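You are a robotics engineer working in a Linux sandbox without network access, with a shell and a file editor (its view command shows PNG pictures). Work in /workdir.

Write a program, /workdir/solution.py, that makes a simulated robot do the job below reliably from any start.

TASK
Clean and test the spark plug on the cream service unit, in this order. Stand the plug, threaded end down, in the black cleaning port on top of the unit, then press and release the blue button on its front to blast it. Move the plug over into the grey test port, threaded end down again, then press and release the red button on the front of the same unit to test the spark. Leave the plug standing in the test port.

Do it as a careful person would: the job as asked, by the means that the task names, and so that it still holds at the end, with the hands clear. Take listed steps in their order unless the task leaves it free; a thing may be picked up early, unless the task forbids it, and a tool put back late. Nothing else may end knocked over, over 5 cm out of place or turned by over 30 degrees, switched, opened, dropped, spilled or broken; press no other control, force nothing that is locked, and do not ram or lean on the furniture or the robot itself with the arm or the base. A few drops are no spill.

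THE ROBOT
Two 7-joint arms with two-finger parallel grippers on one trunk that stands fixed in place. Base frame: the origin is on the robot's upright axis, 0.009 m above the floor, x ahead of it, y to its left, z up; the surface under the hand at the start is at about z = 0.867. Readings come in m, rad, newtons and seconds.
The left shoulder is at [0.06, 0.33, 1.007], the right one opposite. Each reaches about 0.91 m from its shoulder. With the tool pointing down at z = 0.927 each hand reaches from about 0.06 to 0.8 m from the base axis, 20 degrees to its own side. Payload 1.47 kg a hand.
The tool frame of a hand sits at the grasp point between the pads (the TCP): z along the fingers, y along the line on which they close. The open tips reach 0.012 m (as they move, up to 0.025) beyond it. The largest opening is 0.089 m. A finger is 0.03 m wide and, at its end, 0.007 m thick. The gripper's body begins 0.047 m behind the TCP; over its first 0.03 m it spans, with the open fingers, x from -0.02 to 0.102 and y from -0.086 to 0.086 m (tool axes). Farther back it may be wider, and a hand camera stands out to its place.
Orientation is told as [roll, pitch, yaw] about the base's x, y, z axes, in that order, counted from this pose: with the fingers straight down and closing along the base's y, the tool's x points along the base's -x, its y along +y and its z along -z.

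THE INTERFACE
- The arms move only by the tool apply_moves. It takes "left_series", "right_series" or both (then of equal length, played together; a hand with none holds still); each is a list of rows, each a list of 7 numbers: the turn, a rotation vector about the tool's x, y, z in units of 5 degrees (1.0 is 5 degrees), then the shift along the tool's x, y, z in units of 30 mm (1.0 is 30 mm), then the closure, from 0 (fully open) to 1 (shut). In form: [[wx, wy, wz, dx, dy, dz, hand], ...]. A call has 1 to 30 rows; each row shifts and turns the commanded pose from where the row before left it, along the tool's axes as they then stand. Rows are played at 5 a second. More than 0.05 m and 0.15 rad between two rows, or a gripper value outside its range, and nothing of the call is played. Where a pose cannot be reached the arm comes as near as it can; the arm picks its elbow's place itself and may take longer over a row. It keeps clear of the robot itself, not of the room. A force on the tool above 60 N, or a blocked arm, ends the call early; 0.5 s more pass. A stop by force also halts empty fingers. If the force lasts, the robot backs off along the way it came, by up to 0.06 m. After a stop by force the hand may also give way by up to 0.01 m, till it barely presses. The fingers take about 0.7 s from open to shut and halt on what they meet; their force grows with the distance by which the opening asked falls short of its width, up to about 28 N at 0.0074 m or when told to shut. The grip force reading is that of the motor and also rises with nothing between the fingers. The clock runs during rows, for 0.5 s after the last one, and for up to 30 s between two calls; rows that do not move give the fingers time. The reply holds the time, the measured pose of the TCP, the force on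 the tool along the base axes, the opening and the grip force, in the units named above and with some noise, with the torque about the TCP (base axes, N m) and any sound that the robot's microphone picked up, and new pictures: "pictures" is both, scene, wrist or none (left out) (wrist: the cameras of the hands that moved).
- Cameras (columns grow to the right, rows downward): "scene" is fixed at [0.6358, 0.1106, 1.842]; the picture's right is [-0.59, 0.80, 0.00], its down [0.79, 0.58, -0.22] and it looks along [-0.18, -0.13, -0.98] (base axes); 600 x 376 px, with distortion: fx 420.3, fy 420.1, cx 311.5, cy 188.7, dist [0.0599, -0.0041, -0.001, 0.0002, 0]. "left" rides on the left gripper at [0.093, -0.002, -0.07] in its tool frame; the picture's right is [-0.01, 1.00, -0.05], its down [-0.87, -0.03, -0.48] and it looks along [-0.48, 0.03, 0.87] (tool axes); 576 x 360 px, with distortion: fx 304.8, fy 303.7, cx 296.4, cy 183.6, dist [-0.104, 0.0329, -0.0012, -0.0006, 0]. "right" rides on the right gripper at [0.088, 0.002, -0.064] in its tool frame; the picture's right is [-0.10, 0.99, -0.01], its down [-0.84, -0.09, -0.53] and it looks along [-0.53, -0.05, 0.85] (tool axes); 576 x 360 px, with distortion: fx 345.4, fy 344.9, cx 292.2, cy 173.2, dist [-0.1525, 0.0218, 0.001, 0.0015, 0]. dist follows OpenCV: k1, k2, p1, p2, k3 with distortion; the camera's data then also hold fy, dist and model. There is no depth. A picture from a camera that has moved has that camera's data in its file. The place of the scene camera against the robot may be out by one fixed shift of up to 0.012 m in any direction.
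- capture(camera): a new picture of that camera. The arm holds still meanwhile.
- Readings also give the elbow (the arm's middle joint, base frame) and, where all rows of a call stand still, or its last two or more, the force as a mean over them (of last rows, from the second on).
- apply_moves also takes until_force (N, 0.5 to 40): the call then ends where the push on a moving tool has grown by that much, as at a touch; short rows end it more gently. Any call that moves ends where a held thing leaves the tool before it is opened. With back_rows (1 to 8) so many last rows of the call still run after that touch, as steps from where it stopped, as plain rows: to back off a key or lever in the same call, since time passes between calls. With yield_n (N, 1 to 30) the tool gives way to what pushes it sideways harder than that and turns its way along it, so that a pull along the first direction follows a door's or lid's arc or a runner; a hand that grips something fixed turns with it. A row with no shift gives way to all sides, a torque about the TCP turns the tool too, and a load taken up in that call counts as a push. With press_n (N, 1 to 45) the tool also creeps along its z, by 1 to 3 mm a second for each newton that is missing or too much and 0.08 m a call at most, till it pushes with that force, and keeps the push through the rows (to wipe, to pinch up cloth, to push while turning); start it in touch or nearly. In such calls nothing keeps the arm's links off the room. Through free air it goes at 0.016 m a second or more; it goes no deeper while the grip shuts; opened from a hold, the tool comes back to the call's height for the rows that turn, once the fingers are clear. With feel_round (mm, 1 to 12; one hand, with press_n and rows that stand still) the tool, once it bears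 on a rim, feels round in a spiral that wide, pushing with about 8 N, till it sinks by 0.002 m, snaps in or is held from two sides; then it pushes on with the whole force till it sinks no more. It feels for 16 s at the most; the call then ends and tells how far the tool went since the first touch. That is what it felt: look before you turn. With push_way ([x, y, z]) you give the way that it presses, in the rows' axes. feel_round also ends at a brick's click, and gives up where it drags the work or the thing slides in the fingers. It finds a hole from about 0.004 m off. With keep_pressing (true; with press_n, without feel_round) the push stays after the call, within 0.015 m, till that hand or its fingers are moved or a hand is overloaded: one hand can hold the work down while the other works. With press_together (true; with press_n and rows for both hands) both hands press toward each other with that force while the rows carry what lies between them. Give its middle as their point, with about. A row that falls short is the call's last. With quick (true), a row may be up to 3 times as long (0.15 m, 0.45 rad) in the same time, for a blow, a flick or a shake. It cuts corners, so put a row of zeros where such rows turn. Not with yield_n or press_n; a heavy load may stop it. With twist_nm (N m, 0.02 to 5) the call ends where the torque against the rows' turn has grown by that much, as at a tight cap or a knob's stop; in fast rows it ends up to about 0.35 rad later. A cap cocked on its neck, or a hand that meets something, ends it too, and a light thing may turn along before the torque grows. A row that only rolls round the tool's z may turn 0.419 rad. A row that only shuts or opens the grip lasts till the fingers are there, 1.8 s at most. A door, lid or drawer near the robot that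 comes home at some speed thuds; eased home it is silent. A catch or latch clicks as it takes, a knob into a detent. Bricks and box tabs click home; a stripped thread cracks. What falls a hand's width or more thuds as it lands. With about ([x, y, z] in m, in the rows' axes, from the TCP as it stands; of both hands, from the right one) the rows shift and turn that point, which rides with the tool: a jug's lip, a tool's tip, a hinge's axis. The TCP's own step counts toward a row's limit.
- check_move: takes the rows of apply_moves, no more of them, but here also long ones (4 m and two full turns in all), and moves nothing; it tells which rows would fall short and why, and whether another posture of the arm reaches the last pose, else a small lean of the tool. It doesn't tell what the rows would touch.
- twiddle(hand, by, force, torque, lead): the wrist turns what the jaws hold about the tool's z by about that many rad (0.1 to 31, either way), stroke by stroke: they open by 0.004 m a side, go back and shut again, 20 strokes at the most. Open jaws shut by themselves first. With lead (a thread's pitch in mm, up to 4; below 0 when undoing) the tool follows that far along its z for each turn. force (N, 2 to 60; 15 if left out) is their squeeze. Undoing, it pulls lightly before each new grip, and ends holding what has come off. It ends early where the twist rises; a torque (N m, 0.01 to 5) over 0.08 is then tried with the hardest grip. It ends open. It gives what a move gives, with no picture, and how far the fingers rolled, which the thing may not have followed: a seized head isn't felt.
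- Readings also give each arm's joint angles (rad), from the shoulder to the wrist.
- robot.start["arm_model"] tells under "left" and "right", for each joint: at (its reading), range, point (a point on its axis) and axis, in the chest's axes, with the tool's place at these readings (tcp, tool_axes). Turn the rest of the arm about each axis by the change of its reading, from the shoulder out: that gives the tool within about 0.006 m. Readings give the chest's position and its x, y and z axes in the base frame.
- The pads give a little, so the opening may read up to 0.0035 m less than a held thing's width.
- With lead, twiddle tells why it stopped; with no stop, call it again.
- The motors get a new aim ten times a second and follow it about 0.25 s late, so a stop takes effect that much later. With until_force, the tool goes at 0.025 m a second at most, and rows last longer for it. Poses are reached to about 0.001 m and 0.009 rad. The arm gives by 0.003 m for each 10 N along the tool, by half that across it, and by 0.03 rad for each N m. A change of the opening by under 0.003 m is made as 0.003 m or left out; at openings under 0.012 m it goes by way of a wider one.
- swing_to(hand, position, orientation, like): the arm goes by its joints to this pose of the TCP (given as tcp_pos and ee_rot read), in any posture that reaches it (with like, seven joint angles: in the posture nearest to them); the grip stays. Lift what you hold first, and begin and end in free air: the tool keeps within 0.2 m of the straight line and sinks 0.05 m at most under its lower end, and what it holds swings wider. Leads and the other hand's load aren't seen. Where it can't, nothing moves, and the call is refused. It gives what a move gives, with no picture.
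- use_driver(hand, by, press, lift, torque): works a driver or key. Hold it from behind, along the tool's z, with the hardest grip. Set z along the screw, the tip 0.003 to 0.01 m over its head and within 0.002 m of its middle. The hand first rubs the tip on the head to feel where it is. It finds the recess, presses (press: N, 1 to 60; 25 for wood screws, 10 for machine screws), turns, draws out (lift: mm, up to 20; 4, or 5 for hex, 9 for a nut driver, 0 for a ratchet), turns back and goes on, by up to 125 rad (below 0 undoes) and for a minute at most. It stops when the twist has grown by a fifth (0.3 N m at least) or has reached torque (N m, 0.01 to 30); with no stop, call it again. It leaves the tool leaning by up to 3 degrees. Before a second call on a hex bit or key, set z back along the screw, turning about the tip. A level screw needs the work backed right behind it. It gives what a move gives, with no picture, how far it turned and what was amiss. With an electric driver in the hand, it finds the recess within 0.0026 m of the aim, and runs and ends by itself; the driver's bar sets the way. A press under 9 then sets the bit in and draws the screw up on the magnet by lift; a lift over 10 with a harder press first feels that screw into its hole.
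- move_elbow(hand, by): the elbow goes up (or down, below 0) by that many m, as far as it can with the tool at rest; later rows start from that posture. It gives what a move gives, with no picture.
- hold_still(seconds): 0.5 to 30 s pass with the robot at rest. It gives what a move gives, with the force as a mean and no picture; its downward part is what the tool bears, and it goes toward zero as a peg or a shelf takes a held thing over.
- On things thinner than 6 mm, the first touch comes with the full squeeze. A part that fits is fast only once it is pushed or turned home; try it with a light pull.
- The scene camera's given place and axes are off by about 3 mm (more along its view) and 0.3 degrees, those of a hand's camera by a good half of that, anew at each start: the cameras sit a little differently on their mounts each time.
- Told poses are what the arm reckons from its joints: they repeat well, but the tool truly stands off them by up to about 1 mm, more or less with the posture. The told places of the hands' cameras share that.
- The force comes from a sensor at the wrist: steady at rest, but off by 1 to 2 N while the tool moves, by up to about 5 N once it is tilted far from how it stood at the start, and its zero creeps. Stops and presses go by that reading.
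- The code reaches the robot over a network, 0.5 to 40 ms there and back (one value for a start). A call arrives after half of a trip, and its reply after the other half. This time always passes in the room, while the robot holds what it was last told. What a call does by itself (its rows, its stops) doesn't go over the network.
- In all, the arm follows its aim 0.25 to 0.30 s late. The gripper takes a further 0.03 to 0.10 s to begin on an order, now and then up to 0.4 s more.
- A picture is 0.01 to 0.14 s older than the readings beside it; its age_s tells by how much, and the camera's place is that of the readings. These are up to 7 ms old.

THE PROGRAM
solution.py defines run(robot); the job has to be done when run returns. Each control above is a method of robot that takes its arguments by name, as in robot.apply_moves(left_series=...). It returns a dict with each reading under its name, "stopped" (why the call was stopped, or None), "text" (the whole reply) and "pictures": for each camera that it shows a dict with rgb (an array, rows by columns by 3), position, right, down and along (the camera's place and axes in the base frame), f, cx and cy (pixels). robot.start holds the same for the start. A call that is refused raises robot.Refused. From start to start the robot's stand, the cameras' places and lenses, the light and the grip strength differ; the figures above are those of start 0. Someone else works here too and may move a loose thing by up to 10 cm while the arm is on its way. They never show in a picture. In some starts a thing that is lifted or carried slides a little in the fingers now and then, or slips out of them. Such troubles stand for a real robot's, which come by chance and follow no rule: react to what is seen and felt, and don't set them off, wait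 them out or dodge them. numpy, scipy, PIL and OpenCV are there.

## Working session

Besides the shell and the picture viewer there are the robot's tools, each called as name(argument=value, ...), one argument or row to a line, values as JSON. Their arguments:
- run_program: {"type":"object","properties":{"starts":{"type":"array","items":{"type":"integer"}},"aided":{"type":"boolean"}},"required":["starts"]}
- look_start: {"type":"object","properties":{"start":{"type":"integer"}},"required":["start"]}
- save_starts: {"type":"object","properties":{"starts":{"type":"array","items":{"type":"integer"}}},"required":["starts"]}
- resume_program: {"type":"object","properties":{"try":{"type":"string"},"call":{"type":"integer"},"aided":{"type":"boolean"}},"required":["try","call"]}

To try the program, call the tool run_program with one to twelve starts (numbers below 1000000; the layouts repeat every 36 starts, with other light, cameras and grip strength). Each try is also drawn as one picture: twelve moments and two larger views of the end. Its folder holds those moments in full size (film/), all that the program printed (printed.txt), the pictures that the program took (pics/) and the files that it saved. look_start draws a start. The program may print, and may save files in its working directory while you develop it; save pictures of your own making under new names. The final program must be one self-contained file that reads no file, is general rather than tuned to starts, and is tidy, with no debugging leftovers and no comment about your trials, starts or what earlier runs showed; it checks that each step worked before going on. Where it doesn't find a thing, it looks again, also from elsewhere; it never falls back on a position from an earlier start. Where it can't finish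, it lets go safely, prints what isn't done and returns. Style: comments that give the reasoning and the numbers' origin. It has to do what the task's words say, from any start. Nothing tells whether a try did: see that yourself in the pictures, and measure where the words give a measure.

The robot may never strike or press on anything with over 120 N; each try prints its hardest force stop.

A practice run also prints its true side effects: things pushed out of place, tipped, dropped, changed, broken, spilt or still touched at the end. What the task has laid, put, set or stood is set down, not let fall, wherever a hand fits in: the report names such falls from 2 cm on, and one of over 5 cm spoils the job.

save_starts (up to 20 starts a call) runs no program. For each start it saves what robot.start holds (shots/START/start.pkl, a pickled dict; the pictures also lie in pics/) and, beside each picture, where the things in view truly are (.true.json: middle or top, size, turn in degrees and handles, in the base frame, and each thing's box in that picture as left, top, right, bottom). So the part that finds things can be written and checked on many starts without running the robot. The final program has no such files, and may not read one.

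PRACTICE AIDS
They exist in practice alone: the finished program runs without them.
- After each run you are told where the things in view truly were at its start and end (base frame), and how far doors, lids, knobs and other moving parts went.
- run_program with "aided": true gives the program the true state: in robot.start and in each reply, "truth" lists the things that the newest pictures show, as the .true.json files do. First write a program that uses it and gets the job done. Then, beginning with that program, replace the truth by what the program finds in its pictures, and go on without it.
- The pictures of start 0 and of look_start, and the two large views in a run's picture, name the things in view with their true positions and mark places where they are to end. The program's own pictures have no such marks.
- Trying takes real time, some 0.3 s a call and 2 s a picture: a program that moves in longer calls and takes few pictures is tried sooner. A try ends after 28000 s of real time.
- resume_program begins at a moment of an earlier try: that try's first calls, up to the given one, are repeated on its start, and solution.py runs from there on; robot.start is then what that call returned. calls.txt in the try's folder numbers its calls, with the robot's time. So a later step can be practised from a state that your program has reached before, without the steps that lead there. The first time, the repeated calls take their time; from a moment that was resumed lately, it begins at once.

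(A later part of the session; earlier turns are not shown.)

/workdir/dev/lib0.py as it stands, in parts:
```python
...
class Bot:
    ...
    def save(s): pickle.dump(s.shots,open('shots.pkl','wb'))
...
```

```bash
cd /workdir; wc -l src/*; cat src/e_*.py
```

```text
  199 src/a_shapes.py
  418 src/b_vision.py
  208 src/c_arm.py
  225 src/d_plan.py
  398 src/e_job.py
 1448 total


# ----------------------------------------------------------------------- job --
STEPS = (("cleaning", "blue"), ("test", "red"))
# Shares of an outline. Stray edges make up 0.4 of one at most, so near a half
# proves the thing; less will do where it is expected and partly hidden.
GLIMPSED, SEEN, UNMISTAKABLE = 0.33, 0.47, 0.62
THREAD_IN = SEAT_DEPTH - THREAD.high / 2  # nearer than this to a seat's floor, it is past the rim


class Job:
    def __init__(self, robot):
        self.robot = robot
        self.arms = [Arm(robot, side) for side in ("left", "right")]
        # Each hand rests in front of its shoulder, as high as it starts.
        self.rest = {arm: Pose([0.36, 1.2 * arm.shoulder[1], arm.aim.position[2]], pointing(0, 1.2))
                     for arm in self.arms}
        self.arm = None  # the one at work
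        self.place = None  # as that arm's camera sees it: each camera has its own small error
        self.held = None  # the plug in the tool's axes while it is held
        self.grip_width = None
        self.balked = 0  # how often it would not go into a seat with this grip
        self.set_down = False  # whether it got to where it is by hand, and not by falling
        self.failed_grasps = []
        self.missed_presses = 0
        self.pressed = None  # the button that has worked since the plug was last moved

    @property
    def holding(self):
        return self.held is not None and self.arm.gripping

    @property
    def firm(self):
        """Whether the held plug has more than its terminal between the pads."""
        return self.arm.reading("width") > 2 * self.held.scale * INSULATOR.top_radius

    # Looking
    def overhead(self):
        return View(self.robot.capture(camera="scene")["pictures"]["scene"])

    def wide_views(self):
        """From overhead, then with the arms out of the way, then with the hands' cameras."""
        yield self.overhead()
        for arm in self.arms:
            arm.swing(self.rest[arm])
        yield self.overhead()
        for arm in self.arms:
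            for yaw in (0, 0.6, -0.6):
                arm.swing(Pose(self.rest[arm].position + [0.1, 0, 0.15], pointing(yaw, 0.4)))
                yield arm.look()
            arm.swing(self.rest[arm])

    def find_unit(self):
        for view in self.wide_views():
            match, unit = rough_unit(view)
            if match > 0.55:  # more than a plain light box would correlate
                self.place = Workplace(unit)
                self.arms.sort(key=lambda arm: distance(arm.shoulder, unit.origin))
                return
        raise Trouble("the service unit is not to be seen")

    def views_of(self, spot, away, *sides):
        """Pictures of a spot (in unit axes) from these (dip, turn) sides, or near them."""
        arm, place, views = self.arm, self.place, []
        for dip_deg, turn_deg in sides:
            for more_deg in (0, 10, -10, 20, -20, -30):
                pose = arm.looking_at(place.unit.world(spot), away, dip_deg + more_deg, turn_deg)
                gate = place.gate(arm, pose)
                if place.passable(arm, [gate, pose], FULL_OPENING):
                    self.come_to(pose, FULL_OPENING)
                    views.append(arm.look())
                    arm.move(gate)
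                    break
        return views

    def overviews(self):
        """The unit and the bench before it, from two sides."""
        views = self.views_of([FRONT_X, 0, -0.03], 0.38, (58, 14), (58, -14))
        if not views:
            raise Trouble("the camera cannot be brought into place")
        return views

    def take_over(self, arm):
        """Let this arm do the work, and measure the unit with its camera."""
        for other in self.arms:
            if other is not arm:
                other.swing(self.rest[other])
        self.arm, doubt = arm, [0.02, 0.02, 0.02, 0.05, 0.02]
        self.views_of([FRONT_X, 0, -0.03], 0.38, (58, 0))  # puts the light bench behind the fingers
        arm.check_camera()
        views = self.overviews()
        _, unit = nearer_unit(views[0], self.place.unit)
        _, unit = fit(unit_outline, unit, views[:1], doubt, (6, 3, 2))
        # With the hand turned as it will be at the ports, the camera's error is
        # the same for the plug as for the port and drops out.
        views += self.views_of([0, 0, SEAT_DEPTH], 0.24, (52, 0))
        score, unit = fit(unit_outline, unit, views, doubt, (8, 4, 2))
        if score < SEEN:
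            self.arm = None
            raise Trouble("the unit's ports are not clearly seen")
        self.place = Workplace(unit, self.place.stand)

    def find_stand(self, views):
        unit = self.place.unit
        _, stand = best(rough_stand(view, unit) for view in views)
        score, stand = fit(stand_outline, stand, views, [0.005, 0.005, 0.001, 0.05, 0])
        self.place = Workplace(unit, stand if score > SEEN else None)

    def searching_views(self):
        """The unit's top and the bench round it from several sides, and from overhead."""
        views = self.views_of([0, 0, 0], 0.30, (65, 0))
        for x, y in ((-0.14, 0.12), (-0.14, -0.12), (-0.29, 0)):
            views += self.views_of([x, y, BENCH_Z], 0.38, (80, 0))
        self.arm.swing(self.rest[self.arm])
        # The overhead camera's place is out by up to 0.015 m; the unit shows by how much.
        overhead, unit, ticks = self.overhead(), self.place.unit, np.arange(-0.02, 0.0201, 0.001)
        _, seen = best_shift(unit_outline, unit, [overhead], lattice(ticks, ticks, [0]))
        overhead.position -= seen.origin - unit.origin
        return views + [overhead]

    def closer_look(self, guess):
        """Check and measure a guess at the plug from all round it: (score, plug)."""
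        grip, found = guess.at(GRIP_HEIGHT), []
        views = self.views_of(self.place.unit.local(grip), 0.27,
                              (70, 45), (55, 0), (70, -45), (90, 0))
        if len(views) > 1:
            rods = white_rods(views, grip + 0.004 * lattice(*[range(-8, 9)] * 3), guess.scale, 1)
            found = [loose_plug(views, rod) for rod in (guess, *rods)]
        return best([(0, guess), *(pair for pair in found if self.place.admits(pair[1]))])

    def find_plug(self, thorough):
        """Find the stand and the plug as they are now: in the seats first, then anywhere."""
        views, scale = self.overviews(), self.place.unit.scale
        self.find_stand(views)
        score, plug = best(seated_plug(views, seat, scale) for seat in self.place.seats)
        if score > SEEN and not thorough:
            return plug
        views += self.searching_views()
        self.find_stand(views)
        rods = white_rods(views, self.place.resting_spots(), scale, 8)
        guesses = [loose_plug(views, rod) for rod in (plug, *rods)]
        found = []
        for _, guess in sorted(guesses, key=lambda pair: -pair[0])[:3]:
            found.append(self.closer_look(guess))
            score, plug = best(found)
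            if score > UNMISTAKABLE:
                break
        if score < SEEN:
            raise Trouble("the plug is not to be seen")
        return plug

    # Moving
    def come_to(self, pose, opening):
        gate = self.place.gate(self.arm, pose)
        if gate is None:
            raise Trouble("the hand finds no way in")
        self.arm.swing(gate)
        self.arm.open_to(opening)
        self.arm.move(pose)

    def leave(self):
        """Back the empty hand out of wherever it is, into free air."""
        arm, behind = self.arm, self.arm.aim.back(STAND_OFF)
        low = arm.aim.position[2] < self.place.unit.world(PLUG_LENGTH * UP)[2] + PAD_HALF_WIDTH
        if low and self.place.reaches(arm, behind):
            arm.glide(behind, 0.02)
        gate = self.place.gate(arm, arm.aim)
        if gate is None:
            raise Trouble("the hand finds no way back into free air")
        if not arm.glide(gate, 0.03):
            arm.swing(gate)

    def lift_clear(self):
        """Raise the held plug till it is 15 mm from everything, but no farther than need be."""
        plug = self.arm.aim.carrying(self.held)
        points = np.linspace(plug.foot, plug.at(PLUG_LENGTH))
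        for rise in np.arange(0, 0.08, 0.005):
            if self.place.clearance(points + rise * UP) > 0.015:
                break
        self.arm.glide(self.arm.aim.moved(rise * UP), 0.015)

    # Handling
    def pick_up(self, plug, grasp):
        arm, pose, views = self.arm, grasp.pose, []
        self.failed_grasps.append(pose)  # till it has worked
        self.come_to(pose.back(STAND_OFF), grasp.opening)
        for next_stop in (0.03, 0.012):  # look twice on the way in: the plug may have been moved
            views.append(arm.look())
            score, seen = refitted_plug(views, plug)
            if score < (SEEN if plug.upright else GLIMPSED):
                raise Trouble("the plug is not where it was seen")
            if plug.upright:  # a lying one has been measured better, from all round
                pose, plug = pose.moved(seen.at(GRIP_HEIGHT) - plug.at(GRIP_HEIGHT)), seen
            if arm.touch(pose.back(next_stop), 4, 0.005):
                raise Trouble("the fingers met something on the way to the plug")
        if arm.touch(pose, 3, 0.0015) and distance(arm.pose.position, pose.position) > 0.004:
            raise Trouble("the fingers met something beside the plug")
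        if grasp.snug:  # the tips feel for the ground, and get nearer to it when almost shut
            for opening in (grasp.opening, grasp.snug):
                arm.open_to(opening)
                arm.touch(pose.back(-0.008), 3, 0.0015)
                arm.move(arm.pose.back(0.0005))
        arm.open_to(0)
        self.grip_width = arm.reading("width")
        if not 0.008 < self.grip_width < 0.023:  # from the insulator to the hexagon
            arm.open_to(grasp.opening)
            raise Trouble("the fingers missed the plug")
        self.held, self.set_down = gripped(arm.pose, plug), False
        self.balked, self.failed_grasps = 0, []
        arm.move(arm.aim.moved(LIFT), 0.015)

    def check_grip(self):
        """Tell whether the plug has slid; as its insulator tapers, the grip shows how far."""
        if not self.holding:
            raise Trouble("the plug slipped out of the fingers")
        held, narrowed = self.held, self.grip_width - self.arm.reading("width")
        if narrowed < 0.0008:  # the reading wavers by up to 0.6 mm
            return False
        # As it is still held, its terminal has not passed the pads' edge.
        farthest = held.scale * (TERMINAL.low - GRIP_HEIGHT) + PAD_HALF_WIDTH
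        self.held = held.moved(-min(narrowed / TAPER, farthest) * held.axis)
        self.grip_width = self.arm.reading("width")
        return True

    def setting(self, kinds):
        for kind in kinds:
            pose = self.place.setting(self.arm, self.held, self.arm.aim, kind)
            if pose:
                return kind, pose
        raise Trouble("there is nowhere to put the plug")

    def carry(self, pose):
        arm = self.arm
        for stop in self.place.carrying_route(arm, arm.aim, pose)[1:]:
            if arm.aim.angle_to(stop) > 0.6:
                arm.swing(stop)
            else:
                arm.move(stop, 0.02)
            if self.check_grip():
                raise Trouble("the plug slid in the fingers")

    def lower(self, pose):
        """Go down to the pose by touch; return how far short of its goal the plug stops."""
        goal = pose.carrying(self.held)
        if not self.arm.touch(pose.moved(-0.02 * UP), 3, 0.003):
            raise Trouble("the plug came down on nothing")
        self.check_grip()
        return (self.arm.pose.carrying(self.held).foot[2] - goal.foot[2]) / goal.scale

    def insert(self, kind):
        """Lower the plug into the seat under it."""
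        arm, view = self.arm, self.arm.look(hide_fingers=False)
        score, plug = held_plug(view, arm.pose, arm.pose.carrying(self.held))
        if score > GLIMPSED:
            self.held = arm.pose.taking(plug)
        # A turn between the pads that the camera misses puts the thread ahead or
        # behind. It has 4.5 mm of play to each side, so steps of 6 mm find the bore.
        for way in (0, -0.006, 0.006, -0.012, 0.012):
            _, pose = self.setting([kind])
            pose = pose.moved(way * np.cross(UP, pose.axes[:, 1]))
            arm.move(pose.moved(0.85 * LIFT), 0.005)
            short = self.lower(pose)
            if short < THREAD_IN:
                break
        else:
            self.balked += 1
            raise Trouble("the thread does not find the bore")
        # With its hexagon on the rim it is 11 mm short. Pushing would fold a plug
        # that hangs by its terminal; that one is taken anew.
        if short > 0.005 and self.firm:
            arm.feel_round(5)

    def put_back(self):
        """Let the plug straight down into a seat, if it is over one; tell whether it went in."""
        foot = self.arm.aim.carrying(self.held).foot
        return any(self.lower(self.arm.aim.moved((seat[2] - foot[2]) * UP)) < THREAD_IN
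                   for seat in self.place.seats if distance(seat[:2], foot[:2]) < 0.005)

    def put_down(self, kinds):
        """Set the held plug down by touch at the first of these goals that is in reach."""
        self.check_grip()
        if self.firm or not self.put_back():  # by its terminal it is carried only if need be
            self.lift_clear()
            kind, pose = self.setting(kinds)
            self.carry(pose.moved(LIFT))
            if kind == "bench":
                self.lower(pose)
            else:
                self.insert(kind)
        self.set_down, self.held = True, None
        self.arm.open_to(0.035)
        self.leave()

    def press(self, pose):
        """Push a button home, hold it for a moment and let it go."""
        arm, unit = self.arm, self.place.unit
        pose = pose.moved((0, -0.004, 0.004)[self.missed_presses % 3] * UP)
        self.come_to(pose.back(STAND_OFF), 0)
        arm.move(pose.back(0.025))
        arm.touch(pose, 4, 0.004)  # brushing the stand, it presses from where it has got to
        ready, arm.sounds = arm.aim, ""
        idle, unloaded = display_text(arm.look(), unit), arm.reading("ft_force")
        limit = 44  # beyond the stiffest of controls
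        # It is 4 mm to the button and 5 mm of travel, but the arm gives by 0.5 mm for each N.
        for way in np.arange(0.0015, 0.04, 0.0015):
            arm.glide(ready.moved(way * unit.axes[0]), 0.002)
            push = (unloaded - arm.reading("ft_force")) @ unit.axes[0]
            if push > limit or distance(arm.pose.position, ready.position) > 0.02:
                break
            if "click" in arm.sounds:  # at two thirds of its travel; at the end the push shoots up
                limit = min(limit, push + 6)
        working = display_text(arm.look(), unit)
        clicked = "click" in arm.sounds
        arm.move(ready)
        after = display_text(arm.look(), unit)
        self.leave()
        if not clicked and likeness(idle, working) > likeness(idle, after) - 0.1:
            self.missed_presses += 1
            raise Trouble("the button did not click and the display did not change")

    def advance(self, port, button):
        """See how things stand and do what is next; tell whether the step is complete."""
        if self.arm is None:
            self.take_over(self.arms[0])
        if self.holding:
            self.put_down([port, "stand", "bench"] if self.balked < 2 else ["bench"])
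            return False
        self.held, plug = None, self.find_plug(thorough=len(self.failed_grasps) > 1)
        arms = sorted(self.arms, key=lambda arm: arm is not self.arm)
        if not (self.set_down and plug.stands_in(self.place.ports[port])):
            self.pressed = None
            arm, grasp = self.place.transfer(arms, plug, port, self.failed_grasps)
            if arm is self.arm:
                self.pick_up(plug, grasp)
            else:
                self.take_over(arm)
            return False
        if self.pressed == button:  # the plug has been seen in its port before and after
            return True
        pose = self.place.pressing(self.arm, BUTTON_FACE[button])
        if pose is None:
            self.take_over(arms[1])
        else:
            self.press(pose)
            self.pressed = button
        return False

    def retreat(self):
        """Get the empty hand out from among the things after a setback."""
        if self.arm and not self.holding:
            try:
                self.leave()
            except Trouble:
                self.arm.glide(self.arm.aim.moved(2 * LIFT), 0.02)

    def treat(self, port, button):
        """Get the plug into the port and press the button."""
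        setbacks = 0
        for _ in range(30):  # four rounds do when nothing goes wrong
            try:
                if self.advance(port, button):
                    return
                setbacks = 0
            except (Trouble, self.robot.Refused) as trouble:
                self.retreat()
                setbacks += 1
                if setbacks == 6:
                    raise
                print(f"Trying again: {trouble}.")
        raise Trouble("too many tries have failed")

    def let_go(self):
        """Leave the plug, if it is still held, in the stand or on the bench."""
        for kind in ("stand", "bench"):
            if self.holding:
                try:
                    self.put_down([kind])
                except (Trouble, self.robot.Refused):
                    self.arm.glide(self.arm.aim.moved(LIFT), 0.02)
        if self.holding:  # then on whatever is below
            self.arm.glide(self.arm.aim.moved(-0.35 * UP), 0.004, until_force=4)
            self.arm.open_to(0.035)
            self.arm.glide(self.arm.aim.moved(2 * LIFT), 0.02)


def run(robot):
    job, steps = Job(robot), list(STEPS)
    try:
        job.find_unit()
        while steps:
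            job.treat(*steps[0])
            del steps[0]
        print("The plug is cleaned and tested, and stands in the test port.")
    except (Trouble, robot.Refused) as trouble:
        job.let_go()
        print(f"Stopped: {trouble}.")
        for port, button in steps:
            print(f"Not done: the {button} button pressed with the plug in the {port} port.")
```

```bash
cd /workdir; python3 - <<'E'
from PIL import Image
names=['120_left','126_left','140_left','144_left','200_left','204_left','208_left','213_left']
ims=[Image.open(f'runs/024_start77130/pics/{n}.png') for n in names]
W,H=ims[0].size
out=Image.new('RGB',(W*2,H*4))
for i,m in enumerate(ims): out.paste(m,((i%2)*W,(i//2)*H))
out.save('/tmp/m77130.png')
E
ls runs/024_start77130/film
```

```text
00_0s.png
01_15s.png
02_38s.png
03_55s.png
04_73s.png
05_92s.png
06_117s.png
07_142s.png
08_161s.png
09_217s.png
10_264s.png
11_316s.png
```

View /tmp/m77130.png

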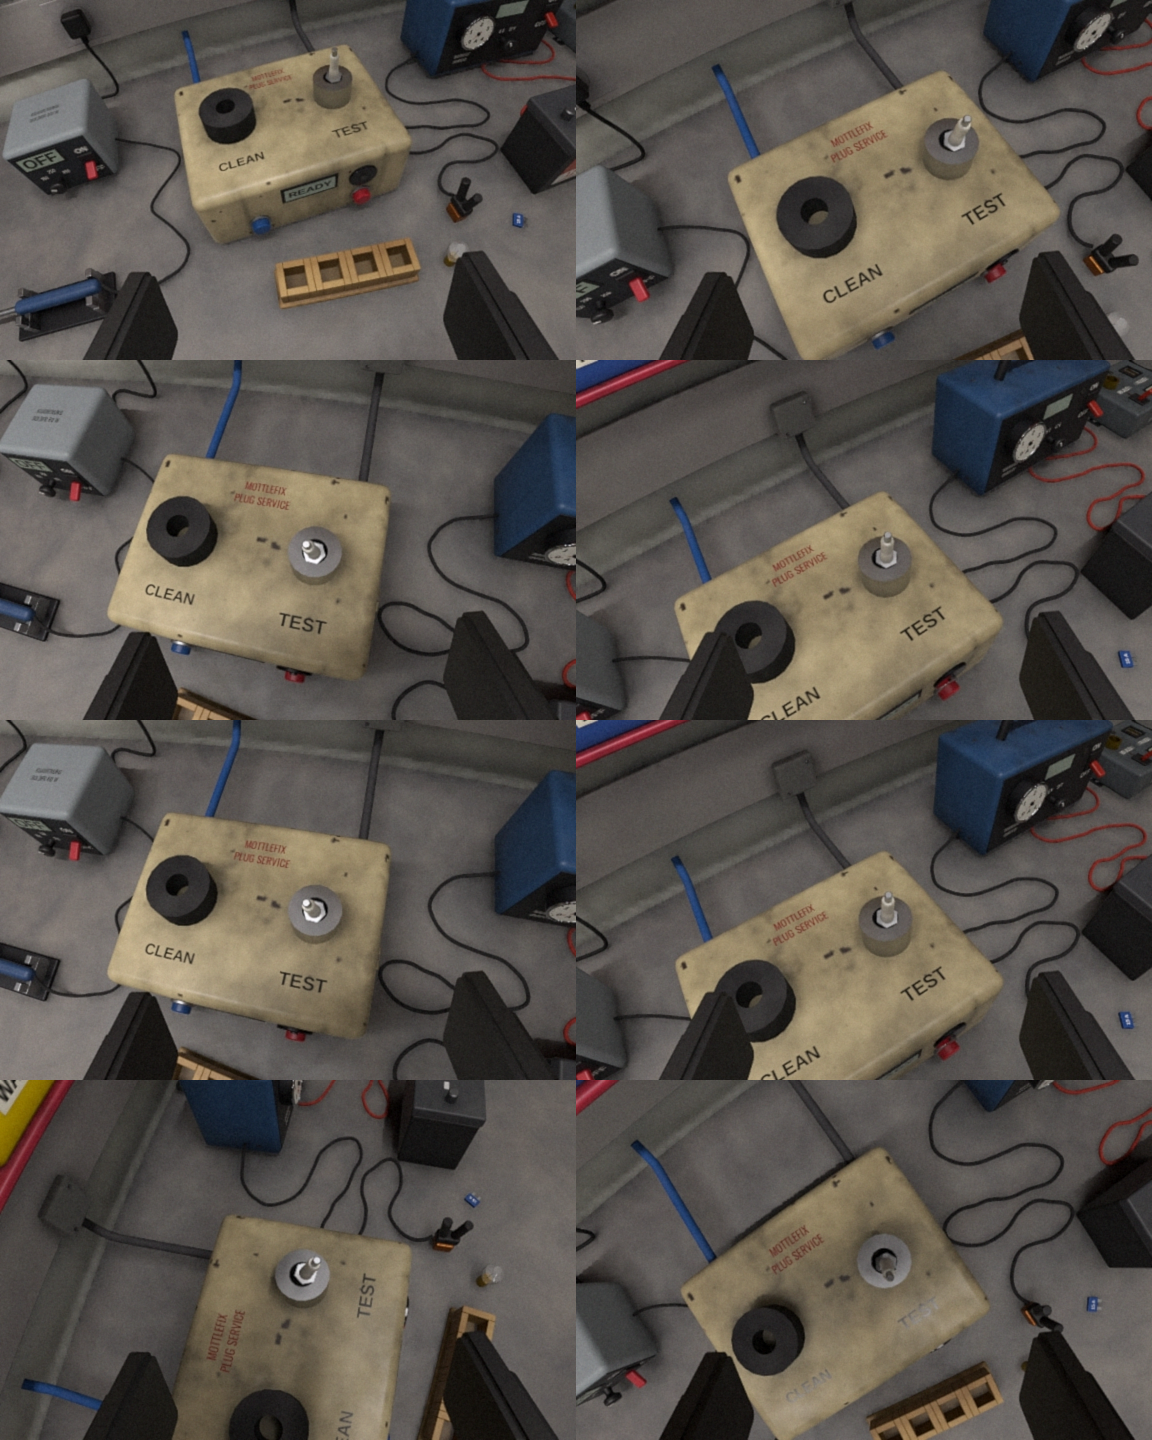

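View /workdir/runs/024_start310442/film.png

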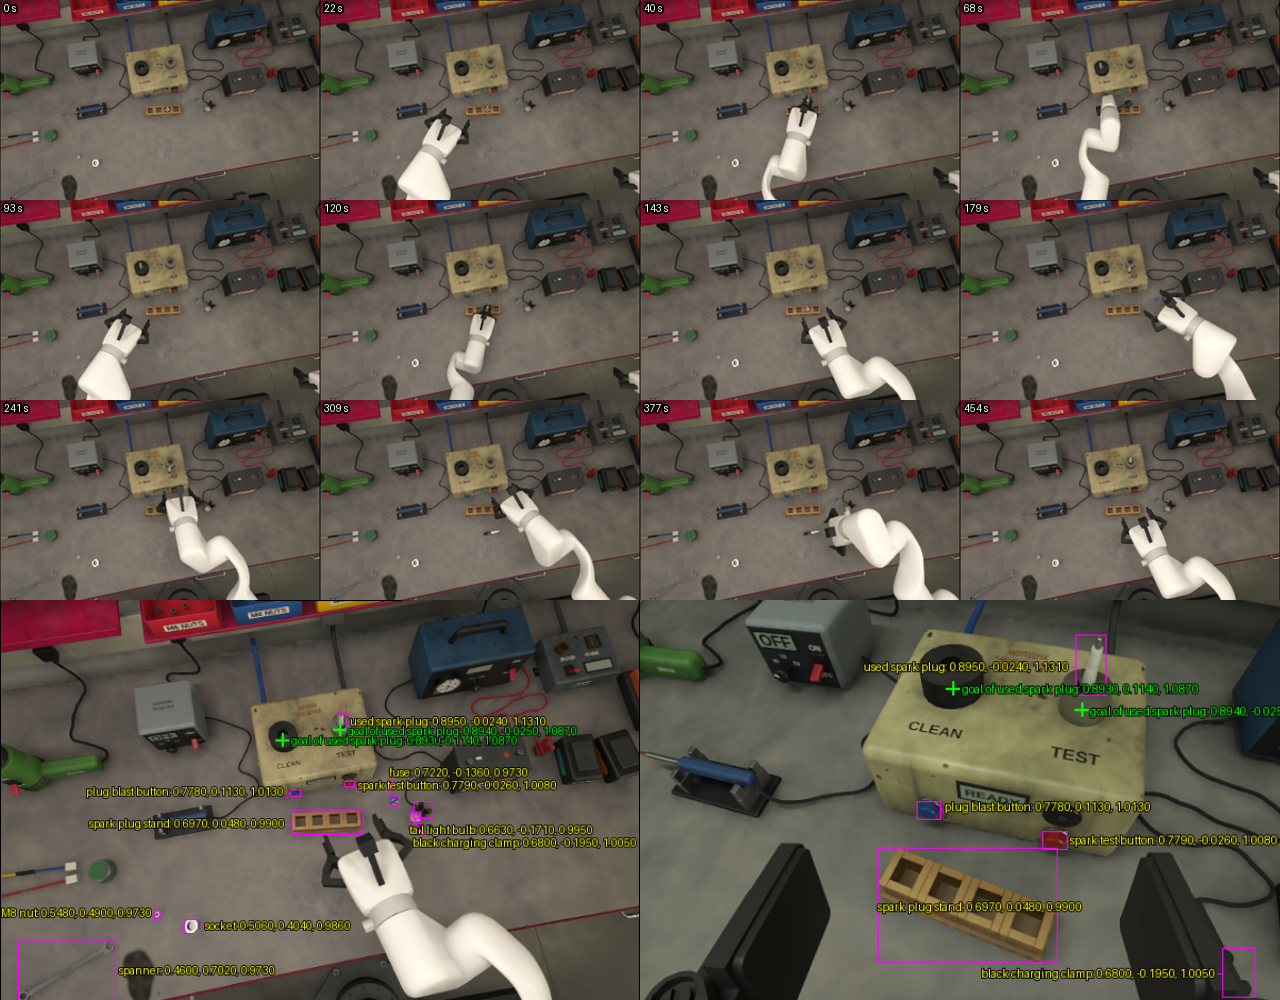

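View /workdir/runs/024_start27/film.png

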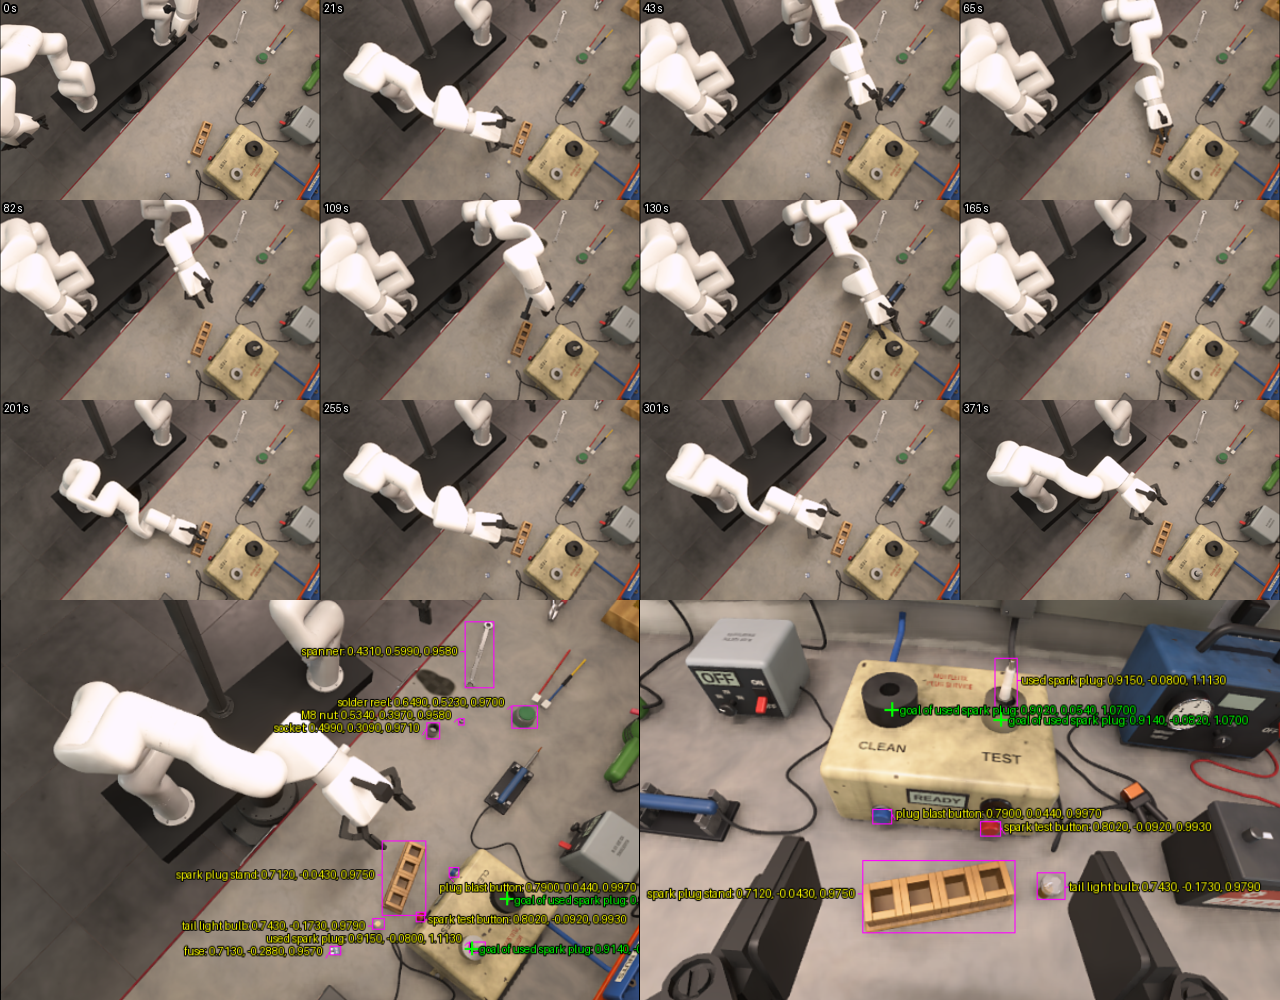

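```bash
cd /workdir; awk '$2>160 && $2<345' runs/024_start27/calls.txt | awk '{printf "%s:%s:%s  ", $1,$2,substr($4,1,5)} END{print ""}'; ls runs/024_start27/pics | grep png | tr '\n' ' '; cat runs/024_start27/pics/$(ls runs/024_start27/pics | grep json | tail -1) | head -c 600
```

```text
109:160.2:swing  110:160.2:captu  111:165.5:swing  112:167.9:swing  113:167.9:captu  114:168.0:captu  115:170.1:swing  116:170.1:captu  117:173.2:swing  118:173.2:captu  119:176.3:swing  120:178.3:apply  121:178.3:captu  122:179.5:apply  123:181.6:swing  124:181.6:captu  125:184.9:swing  126:184.9:captu  127:189.8:swing  128:191.2:apply  129:192.9:apply  130:192.9:captu  131:195.5:apply  132:195.5:captu  133:197.4:apply  134:199.5:apply  135:200.9:apply  136:203.1:apply  137:204.0:apply  138:204.1:captu  139:206.6:apply  140:210.6:apply  141:211.9:apply  142:213.5:apply  143:215.4:apply  144:218.5:swing  145:219.8:apply  146:219.8:captu  147:222.9:swing  148:223.0:captu  149:228.1:swing  150:229.5:apply  151:232.1:apply  152:232.1:captu  153:234.4:apply  154:234.5:captu  155:236.1:apply  156:238.3:apply  157:239.7:apply  158:241.9:apply  159:242.7:apply  160:242.7:captu  161:244.3:apply  162:248.3:apply  163:249.7:apply  164:251.1:apply  165:253.2:apply  166:255.2:swing  167:256.8:apply  168:256.8:captu  169:259.9:swing  170:259.9:captu  171:264.6:swing  172:266.0:apply  173:267.8:apply  174:267.8:captu  175:270.4:apply  176:270.4:captu  177:272.0:apply  178:274.2:apply  179:275.6:apply  180:277.0:apply  181:277.7:apply  182:277.8:captu  183:279.4:apply  184:283.4:apply  185:284.8:apply  186:286.3:apply  187:288.1:apply  188:290.2:swing  189:291.6:apply  190:291.6:captu  191:294.8:swing  192:294.8:captu  193:301.0:swing  194:302.4:apply  195:304.2:apply  196:304.2:captu  197:306.6:apply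  198:306.6:captu  199:308.3:apply  200:310.5:apply  201:311.8:apply  202:313.2:apply  203:315.2:apply  204:317.9:apply  205:317.9:captu  206:319.4:apply  207:322.6:apply  208:328.0:apply  209:329.4:apply  210:330.8:apply  211:332.5:apply  212:335.3:swing  213:336.6:apply  214:336.7:captu  215:339.8:swing  216:339.8:captu  
000_left.png 000_right.png 000_scene.png 001_left.png 002_right.png 003_scene.png 007_right.png 008_right.png 010_right.png 013_right.png 016_right.png 020_right.png 022_right.png 026_left.png 027_left.png 029_left.png 032_left.png 035_left.png 039_left.png 042_left.png 047_left.png 049_left.png 059_left.png 069_left.png 071_left.png 079_left.png 090_left.png 092_left.png 098_left.png 101_left.png 103_left.png 106_left.png 111_left.png 113_left.png 121_left.png 131_left.png 133_left.png 137_right.png 138_right.png 140_right.png 142_right.png 146_right.png 149_right.png 151_right.png 156_right.png 158_right.png 165_right.png 174_right.png 176_right.png 181_right.png 183_right.png 190_right.png 199_right.png 201_right.png 205_right.png 208_right.png 214_right.png 223_right.png 225_right.png 230_right.png 232_right.png 240_right.png 250_right.png 252_right.png 258_right.png 270_right.png 272_right.png 277_right.png 279_right.png {"position": [0.6042, -0.0533, 1.3633], "right": [0.1806, -0.9829, 0.0348], "down": [-0.8317, -0.1715, -0.5281], "along": [0.5251, 0.0664, -0.8485], "f": 299.1, "cx": 270.7, "cy": 177.4, "fy": 298.0, "dist": [-0.107, 0.0259, 0.0015, -0.0013, 0], "model": "radial", "age_s": 0.043}
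```

```bash
cd /workdir; python3 - <<'E'
from PIL import Image, ImageDraw
names=['158_right','165_right','183_right','190_right','208_right','214_right','232_right','240_right']
ims=[Image.open(f'runs/024_start27/pics/{n}.png').convert('RGB') for n in names]
W,H=ims[0].size
out=Image.new('RGB',(W*2,H*4))
for i,m in enumerate(ims):
    ImageDraw.Draw(m).text((4,4),names[i],fill=(255,255,0))
    out.paste(m,((i%2)*W,(i//2)*H))
out.save('/tmp/m27.png')
E
cat src/d_plan.py
```

```text
# ------------------------------------------------------------------ planning --
STAND_OFF = 0.07  # a hand comes in and leaves along its fingers over this length
LIFT = 0.05 * UP  # out of a seat, with 0.02 m to spare for a plug that has slid
Grasp = namedtuple("Grasp", "pose opening snug")  # snug: the opening that just clears the plug


def hold(scale, lean_deg, depth, shift=0.0, camera_side=1):
    """A way to hold the plug across the fingers, as the plug in tool axes.

    The hand leans over the terminal, on whose side the camera is (or, with -1,
    is not). The pads reach depth past the plug's axis and, unless shifted along
    it, keep 5 mm from the hexagon: the grip does not depend on how that is turned.
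    """
    cos, sin = np.cos(np.radians(lean_deg)), np.sin(np.radians(lean_deg))
    axis, inward = np.array([camera_side * cos, 0, -sin]), np.array([camera_side * sin, 0, cos])
    overhang = max(0, -0.014 * sin / cos)  # leaning the other way, the pads must pass over it
    length = scale * HEXAGON.high + 0.005 + PAD_HALF_WIDTH * cos + overhang + shift
    tip = np.array([0, 0, tip_reach(2 * INSULATOR.radius)])
    return Plug(tip - length * axis - (depth - PAD_HALF_WIDTH * abs(sin)) * inward, axis, scale)


def pose_with(held, plug, towards):
    """The pose that has the held plug at the given one, the fingers nearest to towards."""
    def triad(axis, way):
        side = normed(np.cross(axis, way))
        return np.column_stack([axis, side, np.cross(axis, side)])

    axes = triad(plug.axis, towards) @ triad(held.axis, [0, 0, 1]).T
    return Pose(plug.foot - axes @ held.foot, axes)


def side_grasps(arm, plug):
    """Grasps of a standing plug, best first. A flat hand and a shallow grip reach farthest."""
    straight = plug.along(UP, plug.at(INSULATOR.high))
    for turn, (lean, depth) in product(np.radians((0, 30, -30, 60, -60)),
                                       ((20, 0.020), (15, 0.020), (15, 0.013), (35, 0.013))):
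        towards = heading(arm.bearing(plug.foot) + turn)
        yield Grasp(pose_with(hold(plug.scale, lean, depth), straight, towards), 0.055, None)


def top_grasps(plug):
    """Grasps of a lying plug, best first; the tips stop 2.5 mm short of what it lies on.

    Apart from leaning, the hand may roll round the plug, or come askew and turn
    it straight as the fingers shut. As a last resort it takes the hexagon.
    """
    def awkwardness(way):
        lean, roll, skew, shift, camera_side, opening = way
        fitting = 0.032 if abs(roll) < 15 else 0.021  # rolled, a wide hand cannot reach deep
        return (abs(lean - 18) / 2 + abs(roll) + abs(skew) + 1000 * abs(shift)
                - 10 * camera_side + 500 * abs(opening - fitting))

    ways = product((18, 26, 40, 55, 0, -20, -40, -55), (0, 10, -10, 19, -19, 28, -28),
                   (0, 20, -20, 40, -40), (0, 0.010, -0.028), (1, -1), (0.021, 0.032, 0.046))
    for lean, roll, skew, shift, camera_side, opening in sorted(ways, key=awkwardness):
        roll, axis = np.radians(roll), turned(plug.axis, np.radians(skew) * UP)
        # It lies on a flat of its hexagon; rolled, the lower finger meets the ground sooner.
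        height = plug.scale * HEXAGON.radius * np.cos(np.pi / 6)
        depth = (height - 0.0025 - (opening / 2 + FINGER_END) * abs(np.sin(roll))) / np.cos(roll)
        pose = pose_with(hold(plug.scale, lean, depth, shift, camera_side),
                         plug.along(axis, plug.at(GRIP_HEIGHT + shift)), turned(-UP, roll * axis))
        part = HEXAGON if shift < 0 else INSULATOR
        yield Grasp(pose, opening, 2 * plug.scale * part.radius + 0.003)


def gripped(pose, plug):
    """The plug in tool axes once the fingers have shut on it and centred it."""
    held = pose.taking(plug)
    held = held.along(held.axis * [1, 0, 1], held.nearest([0, 0, tip_reach(0)]))
    return Plug(held.foot * [1, 0, 1], held.axis, held.scale)


class Workplace:
    """The unit, the stand if it has been seen, and the ways a hand can go among them."""

    # In unit axes: the bench, the shelf over the unit's back, and to both sides
    # the room that is left to the other gear on the bench.
    SURROUNDINGS = (((-1, -1, -1), (1, 1, BENCH_Z)), ((0.11, -1, 0.15), (1, 1, 1)),
                    ((-0.25, 0.23, -1), (1, 1, 0.06)), ((-0.25, -1, -1), (1, -0.23, 0.06)))

    def __init__(self, unit, stand=None):
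        self.unit, self.stand = unit, stand
        self.ports = {port: unit.world([0, y, 0]) for port, y in PORT_Y.items()}
        self.pockets = [stand.world([0, y, -SEAT_DEPTH])
                        for y in sorted(POCKET_Y, key=abs)] if stand else []
        self.seats = [*self.ports.values(), *self.pockets]

    def gaps(self, points):
        """How far each point is from anything but the plug; seats count as solid."""
        local = self.unit.local(points)
        buttons = [(np.subtract(face, [0, BUTTON_RADIUS, BUTTON_RADIUS]),
                    (FRONT_X, face[1] + BUTTON_RADIUS, face[2] + BUTTON_RADIUS))
                   for face in BUTTON_FACE.values()]
        gaps = [box_clearance(local, *box) for box in (UNIT_BOX, *buttons, *self.SURROUNDINGS)]
        gaps += [np.maximum(distance(local[..., :2], [0, y]) - COLLAR_RADIUS[port],
                            local[..., 2] - SEAT_DEPTH) for port, y in PORT_Y.items()]
        if self.stand:
            gaps += [box_clearance(self.stand.local(points), *box)
                     for box in (STAND_BOX, STAND_FOOT_BOX)]
        return self.unit.scale * np.min(gaps, 0)

    def clearance(self, points):
        return self.gaps(points).min()

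    def admits(self, plug):
        """Whether the plug can be like this: inside nothing, but for its lower half in a seat."""
        low = plug.middle if plug.upright else plug.foot
        return self.clearance(np.linspace(low, plug.at(PLUG_LENGTH))) > 0

    def resting_spots(self):
        """Where a loose plug's insulator can be: up to its length above the bench or the unit."""
        heights = np.arange(0.007, PLUG_LENGTH, 0.005)
        over_bench = lattice(np.arange(-0.45, 0.2, 0.005), np.arange(-0.4, 0.4, 0.005),
                             BENCH_Z + heights)
        over_unit = lattice(np.arange(-0.13, 0.12, 0.005), np.arange(-0.15, 0.15, 0.005), heights)
        spots = self.unit.world(np.vstack([over_bench, over_unit]))
        return spots[self.gaps(spots) > 0]

    def reaches(self, arm, pose):
        """Whether the arm gets there, with 3 mm to spare and room for its elbow and wrist."""
        posture = arm.posture(pose.moved(0.003 * normed(pose.position - arm.shoulder)))
        return posture is not None and self.clearance(arm.chain(posture)[1][3:6]) > 0.05

    def passable(self, arm, route, opening):
        """Whether the hand gets along these poses in straight lines."""
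        if any(pose is None for pose in route):
            return False
        hands = [pose.world(hand_points(opening)) for pose in route]
        return (all(self.reaches(arm, pose) for pose in route)
                and all(self.clearance(np.linspace(one, other, 9)) > 0.001
                        for one, other in zip(hands, hands[1:])))

    def gate(self, arm, pose):
        """The nearest pose in free air, above and in front of the unit, or None.

        Swings go from gate to gate; they may sink by 0.05 m.
        """
        lowest = pose.world(hand_points(FULL_OPENING))[:, 2].min()
        high = pose.moved(max(0, self.unit.origin[2] + 0.11 - lowest) * UP)
        for way in np.arange(0, 0.4, 0.02):
            gate = high.moved(-way * heading(arm.bearing(pose.position)))
            if self.unit.local(gate.position)[0] < FRONT_X - 0.07 and self.reaches(arm, gate):
                return gate
        return None

    def carrying_route(self, arm, start, end):
        """From one lifted pose to another: up and over, or for a wide turn from gate to gate."""
        if start.angle_to(end) > 0.6:
            return [start, self.gate(arm, start), self.gate(arm, end), end]
        rise = end.position[2] - start.position[2]
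        if abs(rise) < 0.005:
            return [start, end]
        return [start, start.moved(rise * UP) if rise > 0 else end.moved(-rise * UP), end]

    def grasps(self, arm, plug):
        """The grasps that the arm can get to and lift from, best first."""
        for grasp in side_grasps(arm, plug) if abs(plug.axis[2]) > 0.9 else top_grasps(plug):
            pose, opening, _ = grasp
            hand, near = pose.world(hand_points(opening)), pose.back(STAND_OFF)
            if (self.clearance(hand) > 0.001 and plug.clearance(hand).min() > 0.003
                    and self.passable(arm, [near, pose, pose.moved(LIFT)], opening)
                    and self.passable(arm, [self.gate(arm, near), near], opening)):
                yield grasp

    def goals(self, kind):
        """Ways for the plug to be in a port, in the stand or on the bench."""
        if kind != "bench":
            seats = self.pockets if kind == "stand" else [self.ports[kind]]
            return [Plug(seat, UP, self.unit.scale) for seat in seats]
        lying = [Plug(self.unit.world([x, y - side * PLUG_LENGTH / 2, BENCH_Z + HEXAGON.radius]),
                      side * self.unit.axes[1], self.unit.scale)
                 for x, y, side in product((-0.29, -0.19), (0, 0.08, -0.05), (1, -1))]
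        room = 0.04  # to be left all round; measured that high up, so that the bench does not count
        return [goal for goal in lying
                if self.clearance(np.linspace(goal.foot, goal.at(PLUG_LENGTH)) + room * UP) > room]

    def setting(self, arm, held, start, kind):
        """The pose that sets the held plug down at such a goal, coming from start, or None."""
        for goal in self.goals(kind):
            pose = pose_with(held, goal, heading(arm.bearing(goal.foot)) if goal.upright else -UP)
            if not goal.upright:  # with a deep grip the fingertips meet the bench first
                short = 0.002 - self.clearance(pose.world(hand_points(0.02)))
                pose = pose.moved(np.clip(short, 0, 0.015) * UP)
            route = self.carrying_route(arm, start, pose.moved(LIFT))
            if self.passable(arm, route[1:] + [pose], 0.02):
                return pose
        return None

    def transfer(self, arms, plug, port, failed):
        """The arm and the grasp for the plug's next move towards the port.

        What cannot go there at once goes to the stand, where either hand can take
        it anew, or else to the bench. Poses like the failed ones come last.
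        """
        def failures(grasp):
            return sum(distance(grasp.pose.position, pose.position) < 0.008
                       and grasp.pose.angle_to(pose) < 0.2 for pose in failed)

        @cache
        def choice(arm):
            return sorted(islice(self.grasps(arm, plug), 40), key=failures)

        in_stand = any(plug.stands_in(pocket) for pocket in self.pockets)
        for kind, arm in product([port] if in_stand else [port, "stand", "bench"], arms):
            for grasp in choice(arm):
                if self.setting(arm, gripped(grasp.pose, plug), grasp.pose.moved(LIFT), kind):
                    return arm, grasp
        raise Trouble("no hand can take the plug from where it is")

    def pressing(self, arm, face):
        """The pose with the shut fingertips 4 mm before a button's face, or None.

        They come down steeply over the stand, and the camera is turned to the display.
        """
        options = []
        for pitch_deg, high in product((56, 50, 62, 44, 36), (0.001, 0.004)):
            axes = pointing(self.unit.yaw, np.radians(pitch_deg), np.copysign(np.pi / 2, face[1]))
            edge = [0, np.copysign(FINGER_END, axes[2, 1]), tip_reach(0)]  # of the upper finger
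            pose = Pose(self.unit.world(np.add(face, [-0.004, 0, high])) - axes @ edge, axes)
            if all(self.reaches(arm, end) for end in (pose.back(STAND_OFF),
                                                      pose.moved(0.016 * self.unit.axes[0]))):
                options.append((min(self.clearance(pose.world(hand_points(0))), 0.003), pose))
        return best(options)[1] if options else None
```

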